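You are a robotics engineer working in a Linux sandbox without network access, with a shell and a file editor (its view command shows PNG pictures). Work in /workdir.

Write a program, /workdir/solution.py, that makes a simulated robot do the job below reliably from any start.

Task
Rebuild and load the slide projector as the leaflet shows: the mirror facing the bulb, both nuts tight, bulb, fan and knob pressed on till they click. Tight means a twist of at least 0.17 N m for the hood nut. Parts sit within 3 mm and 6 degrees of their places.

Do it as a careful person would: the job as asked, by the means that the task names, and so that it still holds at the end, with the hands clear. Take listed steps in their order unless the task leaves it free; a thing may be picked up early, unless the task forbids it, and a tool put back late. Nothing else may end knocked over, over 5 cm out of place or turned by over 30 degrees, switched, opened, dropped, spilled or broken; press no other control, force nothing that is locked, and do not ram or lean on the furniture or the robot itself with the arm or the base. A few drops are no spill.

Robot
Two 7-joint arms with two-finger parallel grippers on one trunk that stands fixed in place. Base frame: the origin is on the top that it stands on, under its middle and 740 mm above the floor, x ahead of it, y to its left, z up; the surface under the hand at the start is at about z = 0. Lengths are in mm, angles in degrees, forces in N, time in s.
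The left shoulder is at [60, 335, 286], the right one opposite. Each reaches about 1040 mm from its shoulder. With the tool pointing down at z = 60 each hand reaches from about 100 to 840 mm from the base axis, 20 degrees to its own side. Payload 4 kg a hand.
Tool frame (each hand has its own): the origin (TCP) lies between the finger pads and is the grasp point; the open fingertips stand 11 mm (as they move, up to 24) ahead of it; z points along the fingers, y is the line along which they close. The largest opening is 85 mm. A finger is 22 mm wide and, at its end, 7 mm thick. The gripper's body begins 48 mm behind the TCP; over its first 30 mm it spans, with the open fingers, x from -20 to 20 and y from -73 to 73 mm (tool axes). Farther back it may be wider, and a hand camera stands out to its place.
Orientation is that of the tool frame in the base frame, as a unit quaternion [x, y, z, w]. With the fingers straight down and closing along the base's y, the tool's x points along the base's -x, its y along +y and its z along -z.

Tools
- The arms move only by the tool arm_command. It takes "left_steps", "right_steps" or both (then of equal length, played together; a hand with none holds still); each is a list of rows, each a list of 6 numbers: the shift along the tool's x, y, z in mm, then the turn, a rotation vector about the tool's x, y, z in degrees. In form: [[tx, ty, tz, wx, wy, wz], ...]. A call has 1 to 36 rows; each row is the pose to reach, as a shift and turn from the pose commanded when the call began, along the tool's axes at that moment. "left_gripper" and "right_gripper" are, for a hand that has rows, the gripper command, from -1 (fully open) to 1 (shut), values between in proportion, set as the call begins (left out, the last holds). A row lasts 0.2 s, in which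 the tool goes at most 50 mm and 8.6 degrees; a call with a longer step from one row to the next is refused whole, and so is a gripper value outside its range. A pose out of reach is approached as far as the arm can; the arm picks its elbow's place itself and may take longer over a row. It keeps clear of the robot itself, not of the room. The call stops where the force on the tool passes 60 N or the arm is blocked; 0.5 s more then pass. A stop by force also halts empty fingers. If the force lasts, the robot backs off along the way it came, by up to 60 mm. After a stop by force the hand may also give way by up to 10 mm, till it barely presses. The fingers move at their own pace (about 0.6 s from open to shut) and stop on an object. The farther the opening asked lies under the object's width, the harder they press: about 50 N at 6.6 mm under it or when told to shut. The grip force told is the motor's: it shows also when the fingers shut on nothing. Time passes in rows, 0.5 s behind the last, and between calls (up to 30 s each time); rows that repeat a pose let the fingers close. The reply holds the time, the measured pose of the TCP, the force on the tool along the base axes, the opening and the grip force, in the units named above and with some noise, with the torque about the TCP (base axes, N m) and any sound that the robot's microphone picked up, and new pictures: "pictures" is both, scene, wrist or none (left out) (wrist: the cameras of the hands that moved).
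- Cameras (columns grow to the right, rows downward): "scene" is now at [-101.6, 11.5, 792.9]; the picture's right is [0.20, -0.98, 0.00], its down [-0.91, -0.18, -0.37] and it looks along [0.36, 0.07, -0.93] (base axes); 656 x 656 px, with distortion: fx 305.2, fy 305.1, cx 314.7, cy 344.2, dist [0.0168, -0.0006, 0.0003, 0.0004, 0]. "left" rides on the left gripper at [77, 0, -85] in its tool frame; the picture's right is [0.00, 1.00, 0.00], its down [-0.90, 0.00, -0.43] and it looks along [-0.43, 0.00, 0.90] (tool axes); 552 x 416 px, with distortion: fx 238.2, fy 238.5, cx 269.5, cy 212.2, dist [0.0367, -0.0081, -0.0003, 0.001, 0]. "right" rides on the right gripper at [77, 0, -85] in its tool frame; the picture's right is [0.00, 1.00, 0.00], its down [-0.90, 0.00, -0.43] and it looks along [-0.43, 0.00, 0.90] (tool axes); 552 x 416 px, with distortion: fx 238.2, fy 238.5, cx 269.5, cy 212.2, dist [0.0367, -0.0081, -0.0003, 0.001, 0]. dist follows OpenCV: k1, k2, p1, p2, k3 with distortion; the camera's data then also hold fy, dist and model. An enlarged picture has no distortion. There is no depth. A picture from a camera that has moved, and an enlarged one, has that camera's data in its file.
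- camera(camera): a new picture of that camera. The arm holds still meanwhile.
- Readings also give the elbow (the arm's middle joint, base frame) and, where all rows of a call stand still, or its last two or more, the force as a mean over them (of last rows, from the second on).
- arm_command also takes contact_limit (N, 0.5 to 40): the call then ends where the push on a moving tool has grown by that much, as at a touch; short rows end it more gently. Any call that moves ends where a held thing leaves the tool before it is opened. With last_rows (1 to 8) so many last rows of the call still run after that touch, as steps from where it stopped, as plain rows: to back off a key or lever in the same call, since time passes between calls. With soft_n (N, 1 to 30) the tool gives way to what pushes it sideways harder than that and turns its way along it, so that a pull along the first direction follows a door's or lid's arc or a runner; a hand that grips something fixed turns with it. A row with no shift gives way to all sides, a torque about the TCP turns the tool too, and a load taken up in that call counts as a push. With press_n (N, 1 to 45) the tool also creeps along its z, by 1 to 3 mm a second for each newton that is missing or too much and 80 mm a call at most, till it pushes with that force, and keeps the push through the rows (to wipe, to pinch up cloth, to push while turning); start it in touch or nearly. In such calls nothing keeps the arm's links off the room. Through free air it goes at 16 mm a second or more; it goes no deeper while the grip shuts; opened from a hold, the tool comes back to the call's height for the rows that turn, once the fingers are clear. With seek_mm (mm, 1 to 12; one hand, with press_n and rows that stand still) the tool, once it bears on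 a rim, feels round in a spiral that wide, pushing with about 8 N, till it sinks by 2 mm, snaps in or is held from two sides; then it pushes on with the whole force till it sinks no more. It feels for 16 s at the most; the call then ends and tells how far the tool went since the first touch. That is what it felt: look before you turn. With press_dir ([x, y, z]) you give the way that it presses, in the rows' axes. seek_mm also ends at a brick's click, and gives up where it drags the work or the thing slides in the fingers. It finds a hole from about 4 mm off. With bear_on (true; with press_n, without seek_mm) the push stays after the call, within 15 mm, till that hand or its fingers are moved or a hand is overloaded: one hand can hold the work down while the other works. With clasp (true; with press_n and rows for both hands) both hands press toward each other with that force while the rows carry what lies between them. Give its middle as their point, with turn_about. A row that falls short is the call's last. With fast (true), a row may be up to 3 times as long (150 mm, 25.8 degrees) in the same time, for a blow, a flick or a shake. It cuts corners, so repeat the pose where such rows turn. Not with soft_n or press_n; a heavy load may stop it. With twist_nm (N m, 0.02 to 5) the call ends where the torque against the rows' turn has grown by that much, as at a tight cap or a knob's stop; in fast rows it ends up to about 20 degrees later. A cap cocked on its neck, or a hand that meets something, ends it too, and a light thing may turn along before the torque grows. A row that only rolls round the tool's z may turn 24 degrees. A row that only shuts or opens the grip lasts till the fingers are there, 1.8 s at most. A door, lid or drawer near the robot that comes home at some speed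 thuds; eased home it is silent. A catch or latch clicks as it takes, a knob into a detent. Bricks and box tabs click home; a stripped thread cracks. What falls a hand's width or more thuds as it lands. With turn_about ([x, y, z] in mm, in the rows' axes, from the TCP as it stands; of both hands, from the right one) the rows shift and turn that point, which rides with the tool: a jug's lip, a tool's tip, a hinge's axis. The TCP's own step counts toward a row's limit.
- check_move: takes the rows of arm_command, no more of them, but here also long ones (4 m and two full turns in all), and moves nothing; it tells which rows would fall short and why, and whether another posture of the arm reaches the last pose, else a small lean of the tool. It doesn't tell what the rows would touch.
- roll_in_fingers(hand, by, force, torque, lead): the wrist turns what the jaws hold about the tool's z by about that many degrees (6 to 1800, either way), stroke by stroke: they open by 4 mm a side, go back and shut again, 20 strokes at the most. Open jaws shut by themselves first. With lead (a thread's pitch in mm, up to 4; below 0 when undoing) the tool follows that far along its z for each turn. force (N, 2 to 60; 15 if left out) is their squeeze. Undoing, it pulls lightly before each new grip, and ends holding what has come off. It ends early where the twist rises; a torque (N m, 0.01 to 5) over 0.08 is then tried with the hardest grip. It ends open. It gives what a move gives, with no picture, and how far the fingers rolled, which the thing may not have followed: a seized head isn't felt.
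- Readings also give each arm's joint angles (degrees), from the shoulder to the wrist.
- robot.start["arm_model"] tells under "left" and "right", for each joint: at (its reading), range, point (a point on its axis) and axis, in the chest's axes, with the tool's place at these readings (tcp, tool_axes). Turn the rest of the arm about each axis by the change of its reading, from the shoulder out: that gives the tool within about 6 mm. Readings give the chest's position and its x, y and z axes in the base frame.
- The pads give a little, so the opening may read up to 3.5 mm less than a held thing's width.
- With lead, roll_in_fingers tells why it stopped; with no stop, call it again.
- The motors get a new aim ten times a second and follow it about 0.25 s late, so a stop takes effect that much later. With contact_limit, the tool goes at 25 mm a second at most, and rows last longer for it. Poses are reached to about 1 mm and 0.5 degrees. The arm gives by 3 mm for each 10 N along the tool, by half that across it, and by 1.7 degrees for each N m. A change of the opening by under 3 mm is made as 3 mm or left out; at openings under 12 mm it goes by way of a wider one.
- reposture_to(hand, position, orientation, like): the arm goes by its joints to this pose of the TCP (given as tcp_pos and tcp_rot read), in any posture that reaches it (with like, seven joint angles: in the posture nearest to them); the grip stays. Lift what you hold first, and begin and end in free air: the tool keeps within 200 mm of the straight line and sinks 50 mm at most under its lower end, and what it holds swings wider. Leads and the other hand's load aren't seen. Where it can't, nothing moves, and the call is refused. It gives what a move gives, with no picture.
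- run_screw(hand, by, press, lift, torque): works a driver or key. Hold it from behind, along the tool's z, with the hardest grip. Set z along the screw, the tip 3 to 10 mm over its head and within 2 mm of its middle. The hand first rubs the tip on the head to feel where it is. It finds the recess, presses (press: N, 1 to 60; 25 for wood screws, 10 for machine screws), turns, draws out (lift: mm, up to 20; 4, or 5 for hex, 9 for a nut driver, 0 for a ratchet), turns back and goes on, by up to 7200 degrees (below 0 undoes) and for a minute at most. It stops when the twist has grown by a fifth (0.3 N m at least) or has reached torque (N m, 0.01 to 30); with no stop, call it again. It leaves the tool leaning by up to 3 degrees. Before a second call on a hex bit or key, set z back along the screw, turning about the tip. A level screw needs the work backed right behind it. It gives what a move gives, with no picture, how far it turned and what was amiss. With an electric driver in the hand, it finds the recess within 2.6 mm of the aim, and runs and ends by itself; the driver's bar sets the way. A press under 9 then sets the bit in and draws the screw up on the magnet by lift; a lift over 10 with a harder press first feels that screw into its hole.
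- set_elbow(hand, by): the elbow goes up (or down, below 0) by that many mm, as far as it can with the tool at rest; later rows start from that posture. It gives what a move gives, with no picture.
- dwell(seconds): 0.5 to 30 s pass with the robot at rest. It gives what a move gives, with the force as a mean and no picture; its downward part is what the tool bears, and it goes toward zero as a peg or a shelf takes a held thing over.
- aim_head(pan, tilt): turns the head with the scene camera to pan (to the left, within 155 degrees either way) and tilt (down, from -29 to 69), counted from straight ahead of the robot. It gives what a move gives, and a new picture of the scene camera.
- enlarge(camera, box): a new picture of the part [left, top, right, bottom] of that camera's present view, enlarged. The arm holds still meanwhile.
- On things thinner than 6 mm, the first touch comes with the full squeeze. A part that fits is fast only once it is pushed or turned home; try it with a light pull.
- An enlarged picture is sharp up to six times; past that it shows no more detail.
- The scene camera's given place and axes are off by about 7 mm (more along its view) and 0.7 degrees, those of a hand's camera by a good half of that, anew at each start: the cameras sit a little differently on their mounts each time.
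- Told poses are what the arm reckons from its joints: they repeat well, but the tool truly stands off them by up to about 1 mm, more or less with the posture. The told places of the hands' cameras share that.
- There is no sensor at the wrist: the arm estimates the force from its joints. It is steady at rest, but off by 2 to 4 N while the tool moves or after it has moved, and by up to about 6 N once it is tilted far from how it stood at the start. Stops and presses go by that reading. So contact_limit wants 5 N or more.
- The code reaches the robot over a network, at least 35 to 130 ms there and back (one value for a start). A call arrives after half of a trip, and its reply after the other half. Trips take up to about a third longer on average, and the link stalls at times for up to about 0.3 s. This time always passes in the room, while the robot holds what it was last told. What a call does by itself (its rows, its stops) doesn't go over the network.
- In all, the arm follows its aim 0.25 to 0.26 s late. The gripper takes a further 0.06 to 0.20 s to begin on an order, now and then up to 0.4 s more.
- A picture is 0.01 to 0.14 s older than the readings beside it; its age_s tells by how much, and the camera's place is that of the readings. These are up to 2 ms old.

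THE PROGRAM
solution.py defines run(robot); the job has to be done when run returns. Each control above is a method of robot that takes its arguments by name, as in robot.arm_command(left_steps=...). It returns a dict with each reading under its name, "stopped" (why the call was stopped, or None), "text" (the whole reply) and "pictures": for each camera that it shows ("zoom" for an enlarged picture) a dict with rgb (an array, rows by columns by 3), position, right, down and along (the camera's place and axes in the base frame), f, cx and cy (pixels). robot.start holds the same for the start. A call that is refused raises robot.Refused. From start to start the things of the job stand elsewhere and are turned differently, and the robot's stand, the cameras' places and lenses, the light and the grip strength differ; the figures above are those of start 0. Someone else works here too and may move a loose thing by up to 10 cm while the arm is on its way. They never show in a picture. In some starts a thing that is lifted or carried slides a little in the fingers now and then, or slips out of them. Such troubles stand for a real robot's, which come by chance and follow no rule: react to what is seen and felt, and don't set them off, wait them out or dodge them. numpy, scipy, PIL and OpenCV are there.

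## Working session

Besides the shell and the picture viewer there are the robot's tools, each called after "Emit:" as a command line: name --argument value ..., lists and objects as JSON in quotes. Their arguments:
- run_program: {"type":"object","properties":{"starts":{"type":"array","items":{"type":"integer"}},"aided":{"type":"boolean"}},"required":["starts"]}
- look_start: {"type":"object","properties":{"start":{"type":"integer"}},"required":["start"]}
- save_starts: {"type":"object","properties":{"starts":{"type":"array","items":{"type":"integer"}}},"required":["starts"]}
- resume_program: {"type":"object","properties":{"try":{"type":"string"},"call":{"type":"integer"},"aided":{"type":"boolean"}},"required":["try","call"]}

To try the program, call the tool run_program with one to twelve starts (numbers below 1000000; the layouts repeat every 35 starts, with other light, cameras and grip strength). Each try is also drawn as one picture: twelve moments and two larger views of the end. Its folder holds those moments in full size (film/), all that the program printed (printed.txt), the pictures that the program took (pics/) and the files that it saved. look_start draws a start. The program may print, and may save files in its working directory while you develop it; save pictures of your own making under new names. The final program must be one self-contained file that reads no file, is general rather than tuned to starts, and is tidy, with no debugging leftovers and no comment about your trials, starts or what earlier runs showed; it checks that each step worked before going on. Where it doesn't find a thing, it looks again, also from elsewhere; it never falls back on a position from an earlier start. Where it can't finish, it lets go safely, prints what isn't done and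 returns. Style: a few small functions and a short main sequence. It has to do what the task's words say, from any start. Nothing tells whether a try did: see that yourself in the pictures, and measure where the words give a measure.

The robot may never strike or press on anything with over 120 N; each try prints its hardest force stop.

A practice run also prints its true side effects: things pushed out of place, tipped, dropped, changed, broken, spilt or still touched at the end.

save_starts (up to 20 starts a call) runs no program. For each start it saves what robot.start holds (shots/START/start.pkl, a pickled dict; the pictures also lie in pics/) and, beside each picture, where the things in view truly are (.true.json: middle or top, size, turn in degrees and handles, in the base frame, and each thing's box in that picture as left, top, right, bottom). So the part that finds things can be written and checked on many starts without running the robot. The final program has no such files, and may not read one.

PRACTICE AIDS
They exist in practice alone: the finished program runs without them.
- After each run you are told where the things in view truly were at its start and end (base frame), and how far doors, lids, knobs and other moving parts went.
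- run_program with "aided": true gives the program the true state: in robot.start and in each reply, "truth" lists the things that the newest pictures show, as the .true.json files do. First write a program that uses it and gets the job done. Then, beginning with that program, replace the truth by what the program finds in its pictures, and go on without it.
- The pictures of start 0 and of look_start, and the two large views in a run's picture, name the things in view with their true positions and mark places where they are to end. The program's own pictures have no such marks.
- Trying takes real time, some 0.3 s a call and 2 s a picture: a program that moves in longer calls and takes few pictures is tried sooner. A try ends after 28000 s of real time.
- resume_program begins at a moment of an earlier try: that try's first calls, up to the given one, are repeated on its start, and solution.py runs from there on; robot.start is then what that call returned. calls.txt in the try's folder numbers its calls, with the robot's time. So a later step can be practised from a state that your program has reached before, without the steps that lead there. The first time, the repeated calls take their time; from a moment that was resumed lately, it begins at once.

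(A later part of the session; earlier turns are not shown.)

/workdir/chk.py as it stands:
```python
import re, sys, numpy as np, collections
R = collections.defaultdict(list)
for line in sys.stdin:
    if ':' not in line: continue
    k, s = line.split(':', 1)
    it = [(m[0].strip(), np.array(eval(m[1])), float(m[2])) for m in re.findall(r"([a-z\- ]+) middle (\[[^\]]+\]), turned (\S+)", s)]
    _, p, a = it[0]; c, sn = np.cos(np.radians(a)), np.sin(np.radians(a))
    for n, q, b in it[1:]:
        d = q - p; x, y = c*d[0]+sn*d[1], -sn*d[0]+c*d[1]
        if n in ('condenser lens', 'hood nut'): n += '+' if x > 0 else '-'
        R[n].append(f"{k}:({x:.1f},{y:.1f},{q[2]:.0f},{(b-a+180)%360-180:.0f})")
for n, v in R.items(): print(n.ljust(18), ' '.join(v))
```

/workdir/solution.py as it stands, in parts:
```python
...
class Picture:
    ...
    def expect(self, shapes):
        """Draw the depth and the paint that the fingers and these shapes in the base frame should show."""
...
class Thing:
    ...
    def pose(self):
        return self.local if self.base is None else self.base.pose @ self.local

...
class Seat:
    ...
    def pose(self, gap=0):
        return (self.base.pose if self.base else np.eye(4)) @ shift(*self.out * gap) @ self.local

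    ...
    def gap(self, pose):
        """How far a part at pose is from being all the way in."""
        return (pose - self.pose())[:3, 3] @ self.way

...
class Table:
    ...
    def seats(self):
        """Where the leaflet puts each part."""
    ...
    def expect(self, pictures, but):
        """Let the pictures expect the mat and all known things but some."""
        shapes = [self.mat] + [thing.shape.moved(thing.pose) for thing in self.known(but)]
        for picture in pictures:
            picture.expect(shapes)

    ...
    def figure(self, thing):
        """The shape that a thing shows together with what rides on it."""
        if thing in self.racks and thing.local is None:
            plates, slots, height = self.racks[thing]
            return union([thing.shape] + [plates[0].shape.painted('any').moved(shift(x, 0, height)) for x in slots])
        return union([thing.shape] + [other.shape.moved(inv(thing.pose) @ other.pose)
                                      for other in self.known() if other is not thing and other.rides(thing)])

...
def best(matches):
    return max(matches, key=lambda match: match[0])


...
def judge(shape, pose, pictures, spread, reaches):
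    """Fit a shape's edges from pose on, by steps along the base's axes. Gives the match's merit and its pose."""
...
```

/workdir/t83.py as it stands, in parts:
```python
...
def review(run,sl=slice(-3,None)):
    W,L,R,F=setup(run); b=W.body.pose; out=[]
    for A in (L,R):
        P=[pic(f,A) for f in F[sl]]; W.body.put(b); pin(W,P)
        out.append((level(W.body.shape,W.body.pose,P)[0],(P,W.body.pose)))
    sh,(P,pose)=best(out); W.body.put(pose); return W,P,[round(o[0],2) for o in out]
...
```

Emit:
run_program --starts '[369,376,382,385,393,405]'

```text
start 369: the program ran to its end; ended at 1626 s after 514 calls; force stops 0; side effects: none; picture: runs/067_start369/film.png
truly, at the start (base frame, mm): projector body middle [351.0, 68.0, 58.0], turned -93.0 degrees; red-framed mirror middle [182.0, 349.0, 29.0], turned -74.0 degrees; green heat filter middle [172.0, 384.0, 29.0], turned -74.0 degrees; condenser lens middle [191.0, 315.0, 29.0], turned -74.0 degrees; lamp hood middle [514.0, 394.0, 40.0], turned -170.0 degrees; projection lens middle [536.0, -211.0, 23.0], turned 97.0 degrees; slide magazine middle [453.0, -439.0, 13.0], turned 99.0 degrees; white photo slide middle [206.0, -224.0, 31.0], turned -86.0 degrees; blue photo slide middle [198.0, -128.0, 31.0], turned -86.0 degrees; yellow photo slide middle [211.0, -287.0, 31.0], turned -86.0 degrees; green photo slide middle [201.0, -160.0, 31.0], turned -86.0 degrees; red photo slide middle [208.0, -256.0, 31.0], turned -86.0 degrees; orange photo slide middle [203.0, -192.0, 31.0], turned -86.0 degrees; projector bulb middle [175.0, 35.0, 9.0], turned 89.0 degrees; orange fan middle [329.0, 444.0, 16.0], turned 57.0 degrees; focus knob middle [344.0, -259.0, 9.0], turned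 -101.0 degrees
truly, at the end (base frame, mm): projector body middle [352.0, 69.0, 58.0], turned -93.0 degrees; condenser lens middle [391.0, 39.0, 63.0], turned -93.0 degrees; lamp hood middle [394.0, 119.0, 80.0], turned -92.0 degrees; projection lens middle [388.0, -34.0, 64.0], turned -93.0 degrees; slide magazine middle [298.0, 106.0, 53.0], turned -93.0 degrees; white photo slide middle [301.0, 151.0, 69.0], turned -93.0 degrees; blue photo slide middle [300.0, 133.0, 69.0], turned -93.0 degrees; yellow photo slide middle [299.0, 115.0, 69.0], turned -93.0 degrees; green photo slide middle [298.0, 97.0, 69.0], turned -93.0 degrees; red photo slide middle [297.0, 79.0, 69.0], turned -93.0 degrees; orange photo slide middle [296.0, 61.0, 69.0], turned -93.0 degrees; orange fan middle [397.0, 182.0, 60.0], turned -93.0 degrees; focus knob middle [293.0, -29.0, 53.0], turned -106.0 degrees; hood nut middle [355.0, 52.0, 109.0], turned -53.0 degrees; hood nut middle [432.0, 199.0, 109.0], turned 113.0 degrees
magazine: the fingers met something beside the magazine

start 376: the program ran to its end; ended at 1712 s after 535 calls; force stops 0; side effects: none; picture: runs/067_start376/film.png
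truly, at the start (base frame, mm): projector body middle [316.0, 9.0, 58.0], turned -10.0 degrees; red-framed mirror middle [213.0, 219.0, 29.0], turned -82.0 degrees; condenser lens middle [203.0, 291.0, 29.0], turned -82.0 degrees; green heat filter middle [208.0, 255.0, 29.0], turned -82.0 degrees; condenser lens middle [218.0, 184.0, 29.0], turned -82.0 degrees; lamp hood middle [372.0, 393.0, 40.0], turned 174.0 degrees; projection lens middle [286.0, -186.0, 23.0], turned 148.0 degrees; slide magazine middle [558.0, -429.0, 13.0], turned 7.0 degrees; white photo slide middle [281.0, -390.0, 31.0], turned -111.0 degrees; blue photo slide middle [315.0, -301.0, 31.0], turned -111.0 degrees; yellow photo slide middle [258.0, -450.0, 31.0], turned -111.0 degrees; green photo slide middle [303.0, -331.0, 31.0], turned -111.0 degrees; red photo slide middle [269.0, -420.0, 31.0], turned -111.0 degrees; orange photo slide middle [292.0, -361.0, 31.0], turned -111.0 degrees; projector bulb middle [542.0, 243.0, 9.0], turned -4.0 degrees; orange fan middle [458.0, 179.0, 16.0], turned 45.0 degrees
truly, at the end (base frame, mm): projector body middle [315.0, 9.0, 58.0], turned -10.0 degrees; lamp hood middle [272.0, 57.0, 80.0], turned -11.0 degrees; projection lens middle [422.0, 30.0, 64.0], turned -10.0 degrees; slide magazine middle [271.0, -40.0, 53.0], turned -11.0 degrees; white photo slide middle [227.0, -32.0, 69.0], turned 169.0 degrees; blue photo slide middle [245.0, -36.0, 69.0], turned -11.0 degrees; yellow photo slide middle [262.0, -39.0, 69.0], turned -11.0 degrees; green photo slide middle [280.0, -42.0, 69.0], turned 169.0 degrees; red photo slide middle [298.0, -45.0, 69.0], turned 169.0 degrees; orange photo slide middle [315.0, -49.0, 69.0], turned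 169.0 degrees; projector bulb middle [276.0, 57.0, 63.0], turned 74.0 degrees; orange fan middle [210.0, 69.0, 60.0], turned 80.0 degrees; focus knob middle [404.0, -63.0, 53.0], turned 25.0 degrees; hood nut middle [197.0, 106.0, 109.0], turned -179.0 degrees; hood nut middle [332.0, 9.0, 109.0], turned 68.0 degrees
hood: it slipped out of the fingers
magazine: it slipped out of the fingers

start 382: the program ran to its end; ended at 1570 s after 509 calls; force stops 0; side effects: none; picture: runs/067_start382/film.png
truly, at the start (base frame, mm): projector body middle [327.0, -84.0, 58.0], turned -13.0 degrees; red-framed mirror middle [155.0, 165.0, 29.0], turned -100.0 degrees; condenser lens middle [167.0, 236.0, 29.0], turned -100.0 degrees; green heat filter middle [161.0, 200.0, 29.0], turned -100.0 degrees; condenser lens middle [148.0, 129.0, 29.0], turned -100.0 degrees; lamp hood middle [529.0, 284.0, 40.0], turned -79.0 degrees; projection lens middle [429.0, -471.0, 23.0], turned 82.0 degrees; slide magazine middle [340.0, -292.0, 13.0], turned -98.0 degrees; white photo slide middle [217.0, -337.0, 31.0], turned -91.0 degrees; blue photo slide middle [219.0, -241.0, 31.0], turned -91.0 degrees; yellow photo slide middle [216.0, -401.0, 31.0], turned -91.0 degrees; green photo slide middle [218.0, -273.0, 31.0], turned -91.0 degrees; red photo slide middle [217.0, -369.0, 31.0], turned -91.0 degrees; orange photo slide middle [218.0, -305.0, 31.0], turned -91.0 degrees; projector bulb middle [111.0, 47.0, 9.0], turned -55.0 degrees; orange fan middle [416.0, 321.0, 16.0], turned -85.0 degrees
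truly, at the end (base frame, mm): projector body middle [327.0, -84.0, 58.0], turned -13.0 degrees; lamp hood middle [285.0, -34.0, 80.0], turned -13.0 degrees; projection lens middle [434.0, -68.0, 64.0], turned -13.0 degrees; slide magazine middle [281.0, -132.0, 53.0], turned -13.0 degrees; white photo slide middle [237.0, -122.0, 69.0], turned -13.0 degrees; blue photo slide middle [255.0, -126.0, 69.0], turned -13.0 degrees; yellow photo slide middle [273.0, -130.0, 69.0], turned -13.0 degrees; green photo slide middle [290.0, -134.0, 69.0], turned -13.0 degrees; red photo slide middle [308.0, -138.0, 69.0], turned -13.0 degrees; orange photo slide middle [325.0, -142.0, 69.0], turned -13.0 degrees; orange fan middle [224.0, -20.0, 60.0], turned -148.0 degrees; focus knob middle [412.0, -160.0, 53.0], turned 76.0 degrees; hood nut middle [343.0, -85.0, 109.0], turned -66.0 degrees; hood nut middle [213.0, 18.0, 109.0], turned -125.0 degrees
front condenser: it slipped out of the fingers

start 385: the program ran to its end; ended at 1767 s after 556 calls; force stops 0; side effects: none; picture: runs/067_start385/film.png
truly, at the start (base frame, mm): projector body middle [278.0, 72.0, 58.0], turned -139.0 degrees; red-framed mirror middle [224.0, 361.0, 29.0], turned -91.0 degrees; condenser lens middle [226.0, 433.0, 29.0], turned -91.0 degrees; green heat filter middle [225.0, 397.0, 29.0], turned -91.0 degrees; condenser lens middle [223.0, 325.0, 29.0], turned -91.0 degrees; lamp hood middle [395.0, 474.0, 40.0], turned 7.0 degrees; projection lens middle [423.0, -306.0, 23.0], turned 2.0 degrees; slide magazine middle [374.0, -205.0, 13.0], turned -84.0 degrees; white photo slide middle [258.0, -244.0, 31.0], turned -77.0 degrees; blue photo slide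 middle [236.0, -151.0, 31.0], turned -77.0 degrees; yellow photo slide middle [272.0, -307.0, 31.0], turned -77.0 degrees; green photo slide middle [243.0, -182.0, 31.0], turned -77.0 degrees; red photo slide middle [265.0, -275.0, 31.0], turned -77.0 degrees; orange photo slide middle [251.0, -213.0, 31.0], turned -77.0 degrees; projector bulb middle [537.0, 347.0, 9.0], turned 8.0 degrees; focus knob middle [45.0, -104.0, 9.0], turned 165.0 degrees
truly, at the end (base frame, mm): projector body middle [278.0, 72.0, 58.0], turned -139.0 degrees; condenser lens middle [283.0, 23.0, 63.0], turned -139.0 degrees; lamp hood middle [343.0, 76.0, 80.0], turned -139.0 degrees; projection lens middle [228.0, -25.0, 64.0], turned -139.0 degrees; slide magazine middle [268.0, 137.0, 53.0], turned -139.0 degrees; white photo slide middle [301.0, 167.0, 69.0], turned 41.0 degrees; blue photo slide middle [288.0, 155.0, 69.0], turned 41.0 degrees; yellow photo slide middle [274.0, 143.0, 69.0], turned 41.0 degrees; green photo slide middle [261.0, 131.0, 69.0], turned 41.0 degrees; red photo slide middle [248.0, 119.0, 69.0], turned 41.0 degrees; orange photo slide middle [234.0, 107.0, 69.0], turned -139.0 degrees; projector bulb middle [340.0, 74.0, 63.0], turned -54.0 degrees; focus knob middle [166.0, 47.0, 53.0], turned 110.0 degrees; hood nut middle [427.0, 105.0, 109.0], turned -53.0 degrees; hood nut middle [268.0, 59.0, 109.0], turned -131.0 degrees
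hood: the fingers met something beside the hood
rear nut: it slipped out of the fingers

start 393: the program ran to its end; ended at 1628 s after 501 calls; force stops 0; side effects: none; picture: runs/067_start393/film.png
truly, at the start (base frame, mm): projector body middle [377.0, 167.0, 58.0], turned -86.0 degrees; red-framed mirror middle [186.0, 365.0, 29.0], turned -71.0 degrees; green heat filter middle [174.0, 399.0, 29.0], turned -71.0 degrees; condenser lens middle [198.0, 331.0, 29.0], turned -71.0 degrees; lamp hood middle [540.0, 469.0, 40.0], turned -78.0 degrees; projection lens middle [474.0, -240.0, 23.0], turned 136.0 degrees; slide magazine middle [347.0, -79.0, 13.0], turned -108.0 degrees; white photo slide middle [164.0, -129.0, 31.0], turned -115.0 degrees; blue photo slide middle [205.0, -43.0, 31.0], turned -115.0 degrees; yellow photo slide middle [136.0, -187.0, 31.0], turned -115.0 degrees; green photo slide middle [191.0, -72.0, 31.0], turned -115.0 degrees; red photo slide middle [150.0, -158.0, 31.0], turned -115.0 degrees; orange photo slide middle [178.0, -100.0, 31.0], turned -115.0 degrees; projector bulb middle [228.0, 598.0, 9.0], turned 14.0 degrees; orange fan middle [317.0, 485.0, 16.0], turned -5.0 degrees; focus knob middle [115.0, 164.0, 9.0], turned -143.0 degrees
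truly, at the end (base frame, mm): projector body middle [377.0, 167.0, 58.0], turned -86.0 degrees; green heat filter middle [418.0, 165.0, 63.0], turned -86.0 degrees; condenser lens middle [420.0, 141.0, 63.0], turned -86.0 degrees; lamp hood middle [414.0, 221.0, 80.0], turned -86.0 degrees; projection lens middle [424.0, 68.0, 64.0], turned -87.0 degrees; slide magazine middle [320.0, 199.0, 53.0], turned -86.0 degrees; white photo slide middle [317.0, 243.0, 69.0], turned -86.0 degrees; blue photo slide middle [318.0, 226.0, 69.0], turned -86.0 degrees; yellow photo slide middle [320.0, 207.0, 69.0], turned 94.0 degrees; green photo slide middle [320.0, 190.0, 69.0], turned -86.0 degrees; red photo slide middle [322.0, 172.0, 69.0], turned -86.0 degrees; orange photo slide middle [323.0, 154.0, 69.0], turned -86.0 degrees; projector bulb middle [414.0, 217.0, 63.0], turned 15.0 degrees; orange fan middle [410.0, 284.0, 60.0], turned -176.0 degrees; focus knob middle [329.0, 63.0, 53.0], turned -99.0 degrees; hood nut middle [443.0, 305.0, 109.0], turned 40.0 degrees
bulb: the bulb is not in the fingers

start 405: the program ran to its end; ended at 1708 s after 516 calls; force stops 0; side effects: none; picture: runs/067_start405/film.png
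truly, at the start (base frame, mm): projector body middle [386.0, 42.0, 58.0], turned 84.0 degrees; red-framed mirror middle [220.0, 380.0, 29.0], turned -123.0 degrees; condenser lens middle [260.0, 441.0, 29.0], turned -123.0 degrees; green heat filter middle [240.0, 411.0, 29.0], turned -123.0 degrees; condenser lens middle [201.0, 350.0, 29.0], turned -123.0 degrees; lamp hood middle [479.0, 465.0, 40.0], turned 173.0 degrees; projection lens middle [456.0, -403.0, 23.0], turned -5.0 degrees; slide magazine middle [347.0, -210.0, 13.0], turned -101.0 degrees; white photo slide middle [177.0, -234.0, 31.0], turned -82.0 degrees; blue photo slide middle [164.0, -139.0, 31.0], turned -82.0 degrees; yellow photo slide middle [187.0, -297.0, 31.0], turned -82.0 degrees; green photo slide middle [168.0, -170.0, 31.0], turned -82.0 degrees; red photo slide middle [182.0, -265.0, 31.0], turned -82.0 degrees; orange photo slide middle [173.0, -202.0, 31.0], turned -82.0 degrees; projector bulb middle [383.0, 368.0, 9.0], turned 170.0 degrees; orange fan middle [220.0, 115.0, 16.0], turned 141.0 degrees
truly, at the end (base frame, mm): projector body middle [387.0, 42.0, 58.0], turned 84.0 degrees; condenser lens middle [350.0, 74.0, 63.0], turned -96.0 degrees; lamp hood middle [342.0, -6.0, 80.0], turned 84.0 degrees; projection lens middle [357.0, 147.0, 64.0], turned 84.0 degrees; slide magazine middle [439.0, 1.0, 53.0], turned -96.0 degrees; white photo slide middle [435.0, -43.0, 69.0], turned -96.0 degrees; blue photo slide middle [437.0, -26.0, 69.0], turned -96.0 degrees; yellow photo slide middle [439.0, -8.0, 69.0], turned -95.0 degrees; green photo slide middle [441.0, 10.0, 69.0], turned -96.0 degrees; red photo slide middle [442.0, 28.0, 69.0], turned -95.0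 degrees; orange photo slide middle [444.0, 46.0, 69.0], turned -96.0 degrees; projector bulb middle [342.0, -2.0, 63.0], turned 65.0 degrees; focus knob middle [451.0, 136.0, 53.0], turned -61.0 degrees; hood nut middle [300.0, -84.0, 109.0], turned -23.0 degrees; hood nut middle [385.0, 58.0, 109.0], turned 113.0 degrees; lens rack middle [230.0, 395.0, 10.0], turned -123.0 degrees
bulb: the bulb is not in the fingers
bulb: it does not show in the fingers
```

```bash
cd /workdir && python3 chk.py <<'EOF'
369: projector body middle [352.0, 69.0, 58.0], turned -93.0 degrees; condenser lens middle [391.0, 39.0, 63.0], turned -93.0 degrees; lamp hood middle [394.0, 119.0, 80.0], turned -92.0 degrees; projection lens middle [388.0, -34.0, 64.0], turned -93.0 degrees; slide magazine middle [298.0, 106.0, 53.0], turned -93.0 degrees; white photo slide middle [301.0, 151.0, 69.0], turned -93.0 degrees; blue photo slide middle [300.0, 133.0, 69.0], turned -93.0 degrees; yellow photo slide middle [299.0, 115.0, 69.0], turned -93.0 degrees; green photo slide middle [298.0, 97.0, 69.0], turned -93.0 degrees; red photo slide middle [297.0, 79.0, 69.0], turned -93.0 degrees; orange photo slide middle [296.0, 61.0, 69.0], turned -93.0 degrees; orange fan middle [397.0, 182.0, 60.0], turned -93.0 degrees; focus knob middle [293.0, -29.0, 53.0], turned -106.0 degrees; hood nut middle [355.0, 52.0, 109.0], turned -53.0 degrees; hood nut middle [432.0, 199.0, 109.0], turned 113.0 degrees
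376: projector body middle [315.0, 9.0, 58.0], turned -10.0 degrees; lamp hood middle [272.0, 57.0, 80.0], turned -11.0 degrees; projection lens middle [422.0, 30.0, 64.0], turned -10.0 degrees; slide magazine middle [271.0, -40.0, 53.0], turned -11.0 degrees; white photo slide middle [227.0, -32.0, 69.0], turned 169.0 degrees; blue photo slide middle [245.0, -36.0, 69.0], turned -11.0 degrees; yellow photo slide middle [262.0, -39.0, 69.0], turned -11.0 degrees; green photo slide middle [280.0, -42.0, 69.0], turned 169.0 degrees; red photo slide middle [298.0, -45.0, 69.0], turned 169.0 degrees; orange photo slide middle [315.0, -49.0, 69.0], turned 169.0 degrees; projector bulb middle [276.0, 57.0, 63.0], turned 74.0 degrees; orange fan middle [210.0, 69.0, 60.0], turned 80.0 degrees; focus knob middle [404.0, -63.0, 53.0], turned 25.0 degrees; hood nut middle [197.0, 106.0, 109.0], turned -179.0 degrees; hood nut middle [332.0, 9.0, 109.0], turned 68.0 degrees
382: projector body middle [327.0, -84.0, 58.0], turned -13.0 degrees; lamp hood middle [285.0, -34.0, 80.0], turned -13.0 degrees; projection lens middle [434.0, -68.0, 64.0], turned -13.0 degrees; slide magazine middle [281.0, -132.0, 53.0], turned -13.0 degrees; white photo slide middle [237.0, -122.0, 69.0], turned -13.0 degrees; blue photo slide middle [255.0, -126.0, 69.0], turned -13.0 degrees; yellow photo slide middle [273.0, -130.0, 69.0], turned -13.0 degrees; green photo slide middle [290.0, -134.0, 69.0], turned -13.0 degrees; red photo slide middle [308.0, -138.0, 69.0], turned -13.0 degrees; orange photo slide middle [325.0, -142.0, 69.0], turned -13.0 degrees; orange fan middle [224.0, -20.0, 60.0], turned -148.0 degrees; focus knob middle [412.0, -160.0, 53.0], turned 76.0 degrees; hood nut middle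 [343.0, -85.0, 109.0], turned -66.0 degrees; hood nut middle [213.0, 18.0, 109.0], turned -125.0 degrees
385: projector body middle [278.0, 72.0, 58.0], turned -139.0 degrees; condenser lens middle [283.0, 23.0, 63.0], turned -139.0 degrees; lamp hood middle [343.0, 76.0, 80.0], turned -139.0 degrees; projection lens middle [228.0, -25.0, 64.0], turned -139.0 degrees; slide magazine middle [268.0, 137.0, 53.0], turned -139.0 degrees; white photo slide middle [301.0, 167.0, 69.0], turned 41.0 degrees; blue photo slide middle [288.0, 155.0, 69.0], turned 41.0 degrees; yellow photo slide middle [274.0, 143.0, 69.0], turned 41.0 degrees; green photo slide middle [261.0, 131.0, 69.0], turned 41.0 degrees; red photo slide middle [248.0, 119.0, 69.0], turned 41.0 degrees; orange photo slide middle [234.0, 107.0, 69.0], turned -139.0 degrees; projector bulb middle [340.0, 74.0, 63.0], turned -54.0 degrees; focus knob middle [166.0, 47.0, 53.0], turned 110.0 degrees; hood nut middle [427.0, 105.0, 109.0], turned -53.0 degrees; hood nut middle [268.0, 59.0, 109.0], turned -131.0 degrees
393: projector body middle [377.0, 167.0, 58.0], turned -86.0 degrees; green heat filter middle [418.0, 165.0, 63.0], turned -86.0 degrees; condenser lens middle [420.0, 141.0, 63.0], turned -86.0 degrees; lamp hood middle [414.0, 221.0, 80.0], turned -86.0 degrees; projection lens middle [424.0, 68.0, 64.0], turned -87.0 degrees; slide magazine middle [320.0, 199.0, 53.0], turned -86.0 degrees; white photo slide middle [317.0, 243.0, 69.0], turned -86.0 degrees; blue photo slide middle [318.0, 226.0, 69.0], turned -86.0 degrees; yellow photo slide middle [320.0, 207.0, 69.0], turned 94.0 degrees; green photo slide middle [320.0, 190.0, 69.0], turned -86.0 degrees; red photo slide middle [322.0, 172.0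, 69.0], turned -86.0 degrees; orange photo slide middle [323.0, 154.0, 69.0], turned -86.0 degrees; projector bulb middle [414.0, 217.0, 63.0], turned 15.0 degrees; orange fan middle [410.0, 284.0, 60.0], turned -176.0 degrees; focus knob middle [329.0, 63.0, 53.0], turned -99.0 degrees; hood nut middle [443.0, 305.0, 109.0], turned 40.0 degrees
405: projector body middle [387.0, 42.0, 58.0], turned 84.0 degrees; condenser lens middle [350.0, 74.0, 63.0], turned -96.0 degrees; lamp hood middle [342.0, -6.0, 80.0], turned 84.0 degrees; projection lens middle [357.0, 147.0, 64.0], turned 84.0 degrees; slide magazine middle [439.0, 1.0, 53.0], turned -96.0 degrees; white photo slide middle [435.0, -43.0, 69.0], turned -96.0 degrees; blue photo slide middle [437.0, -26.0, 69.0], turned -96.0 degrees; yellow photo slide middle [439.0, -8.0, 69.0], turned -95.0 degrees; green photo slide middle [441.0, 10.0, 69.0], turned -96.0 degrees; red photo slide middle [442.0, 28.0, 69.0], turned -95.0 degrees; orange photo slide middle [444.0, 46.0, 69.0], turned -96.0 degrees; projector bulb middle [342.0, -2.0, 63.0], turned 65.0 degrees; focus knob middle [451.0, 136.0, 53.0], turned -61.0 degrees; hood nut middle [300.0, -84.0, 109.0], turned -23.0 degrees; hood nut middle [385.0, 58.0, 109.0], turned 113.0 degrees
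EOF
python3 endsheet.py 067_start369 067_start376 067_start382 067_start385 067_start393 067_start405
```

```text
condenser lens+    369:(27.9,40.5,63,0) 385:(28.4,40.3,63,0) 393:(28.9,41.1,63,0) 405:(28.0,40.1,63,-180)
lamp hood          369:(-52.1,39.3,80,1) 376:(-50.7,39.8,80,-1) 382:(-52.2,39.3,80,0) 385:(-51.7,39.6,80,0) 393:(-51.3,40.7,80,0) 405:(-52.4,39.7,80,0)
projection lens    369:(101.0,41.3,64,0) 376:(101.7,39.3,64,0) 382:(100.7,39.7,64,0) 385:(101.4,40.4,64,0) 393:(102.0,40.0,64,-1) 405:(101.3,40.8,64,0)
slide magazine     369:(-34.1,-55.9,53,0) 376:(-34.8,-55.9,53,-1) 382:(-34.0,-57.1,53,0) 385:(-35.1,-55.6,53,0) 393:(-35.9,-54.6,53,0) 405:(-35.3,-56.0,53,-180)
white photo slide  369:(-79.2,-55.2,69,0) 376:(-79.5,-55.7,69,179) 382:(-79.1,-57.3,69,0) 385:(-79.7,-56.6,69,-180) 393:(-80.0,-54.6,69,0) 405:(-79.5,-56.6,69,-180)
blue photo slide   369:(-61.2,-55.3,69,0) 376:(-61.1,-56.5,69,-1) 382:(-60.7,-57.1,69,0) 385:(-62.0,-56.1,69,-180) 393:(-63.0,-54.7,69,0) 405:(-62.4,-56.8,69,-180)
yellow photo slide 369:(-43.2,-55.3,69,0) 376:(-43.9,-56.5,69,-1) 382:(-42.3,-57.0,69,0) 385:(-43.6,-56.2,69,-180) 393:(-43.9,-54.1,69,-180) 405:(-44.3,-56.9,69,-179)
green photo slide  369:(-25.1,-55.4,69,0) 376:(-25.6,-56.3,69,179) 382:(-24.8,-57.0,69,0) 385:(-25.9,-55.7,69,-180) 393:(-26.9,-55.3,69,0) 405:(-26.2,-57.0,69,-180)
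red photo slide    369:(-7.1,-55.4,69,0) 376:(-7.4,-56.1,69,179) 382:(-6.4,-56.9,69,0) 385:(-8.2,-55.2,69,-180) 393:(-8.8,-54.5,69,0) 405:(-8.2,-56.2,69,-179)
orange photo slide 369:(10.9,-55.5,69,0) 376:(10.1,-57.1,69,179) 382:(11.1,-57.0,69,0) 385:(10.2,-55.3,69,0) 393:(9.2,-54.8,69,0) 405:(9.9,-56.3,69,-180)
orange fan         369:(-115.2,39.0,60,0) 376:(-113.8,40.9,60,90) 382:(-114.8,39.2,60,-135) 393:(-114.4,41.1,60,-90)
focus knob         369:(101.0,-53.8,53,-13) 376:(100.2,-55.5,53,35) 382:(99.9,-54.9,53,89) 385:(100.9,-54.6,53,-111) 393:(100.4,-55.1,53,-13) 405:(100.2,-53.8,53,-145)
hood nut+          369:(16.8,3.9,109,40) 376:(16.7,3.0,109,78) 382:(15.8,2.6,109,-53) 385:(16.1,3.3,109,8) 405:(15.7,3.7,109,29)
hood nut-          369:(-134.0,73.1,109,-154) 376:(-133.1,75.0,109,-169) 382:(-134.0,73.7,109,-112) 385:(-134.1,72.8,109,86) 393:(-133.1,75.5,109,126) 405:(-134.4,73.4,109,-107)
projector bulb     376:(-46.7,40.5,63,84) 385:(-48.1,39.2,63,85) 393:(-47.3,40.4,63,101) 405:(-48.5,40.2,63,-19)
green heat filter  393:(4.9,40.8,63,0)
```

View /workdir/tmp/m.jpg

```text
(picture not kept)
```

```bash
cd /workdir && cmp solution.py runs/067_start405/solution.py && echo "same file as last run"; grep -n "#dev\|log(\|truth\|open(\|pickle\|imread\|imwrite\|start [0-9]" solution.py; grep -n "^import\|^from\|print(" solution.py; grep -n "  # " solution.py | cut -c1-150; head -12 solution.py
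cat > t85.py <<'EOF'
from t83 import *
for run,sl in (('066_start364',slice(-12,-9)),('066_start354',slice(-15,-12)),('066_start354',slice(-3,None))):
    W,P,sh=review(run,sl); s=f'{run} {sl.start}'
    for part in (W.knob,W.lens):
        seat=W.seats[part]; W.expect(P,[part])
        m,p=best(judge(W.figure(part),seat.pose(g),P,[1.5,1.5,1.5,.5,.5,.5],(3,2,1.5,1,1)) for g in (0,3,6))
        s+=f' {part.name} merit {m:.2f} gap {seat.gap(p):.1f}'
    print(s)
EOF
OMP_NUM_THREADS=1 timeout 500 python3 t85.py | grep -v "pin failed"
```

```text
same file as last run
342:    return np.log(rgb + 6) @ np.float32([[1 / 3, 1, -.5], [1 / 3, 0, 1], [1 / 3, -1, -.5]])
2:import itertools
3:from collections import Counter
4:from contextlib import suppress
5:from functools import cached_property, lru_cache
7:import cv2
8:import numpy as np
9:from numpy.linalg import inv, norm
10:from scipy.ndimage import maximum_filter1d
11:from scipy.optimize import linear_sum_assignment
12:from scipy.spatial.transform import Rotation
1554:                print(f'{part.name}: {trouble}')
1601:        print(f'Stopped, as {trouble}. Not done: {", ".join(left)}.')
324:PAINTS = {  # mean and spread of brightness, warmth and greenness, counted from the blue mat's
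1481:        except Trouble:  # with little room in front of the lens, the fingers come down closer to it
1588:    table.magazine.spins = STILL  # with slides in it, its way round counts
"""Rebuild and load the slide projector. Lengths are in mm, angles in degrees, poses 4 x 4 matrices."""
import itertools
from collections import Counter
from contextlib import suppress
from functools import cached_property, lru_cache

import cv2
import numpy as np
from numpy.linalg import inv, norm
from scipy.ndimage import maximum_filter1d
from scipy.optimize import linear_sum_assignment
from scipy.spatial.transform import Rotation
066_start364 -12 knob merit 1.09 gap 0.6 lens merit 0.88 gap 1.9
066_start354 -15 knob merit 1.07 gap 0.2 lens merit 0.97 gap -0.3
066_start354 -3 knob merit 1.02 gap 1.0 lens merit 1.00 gap -0.2
```

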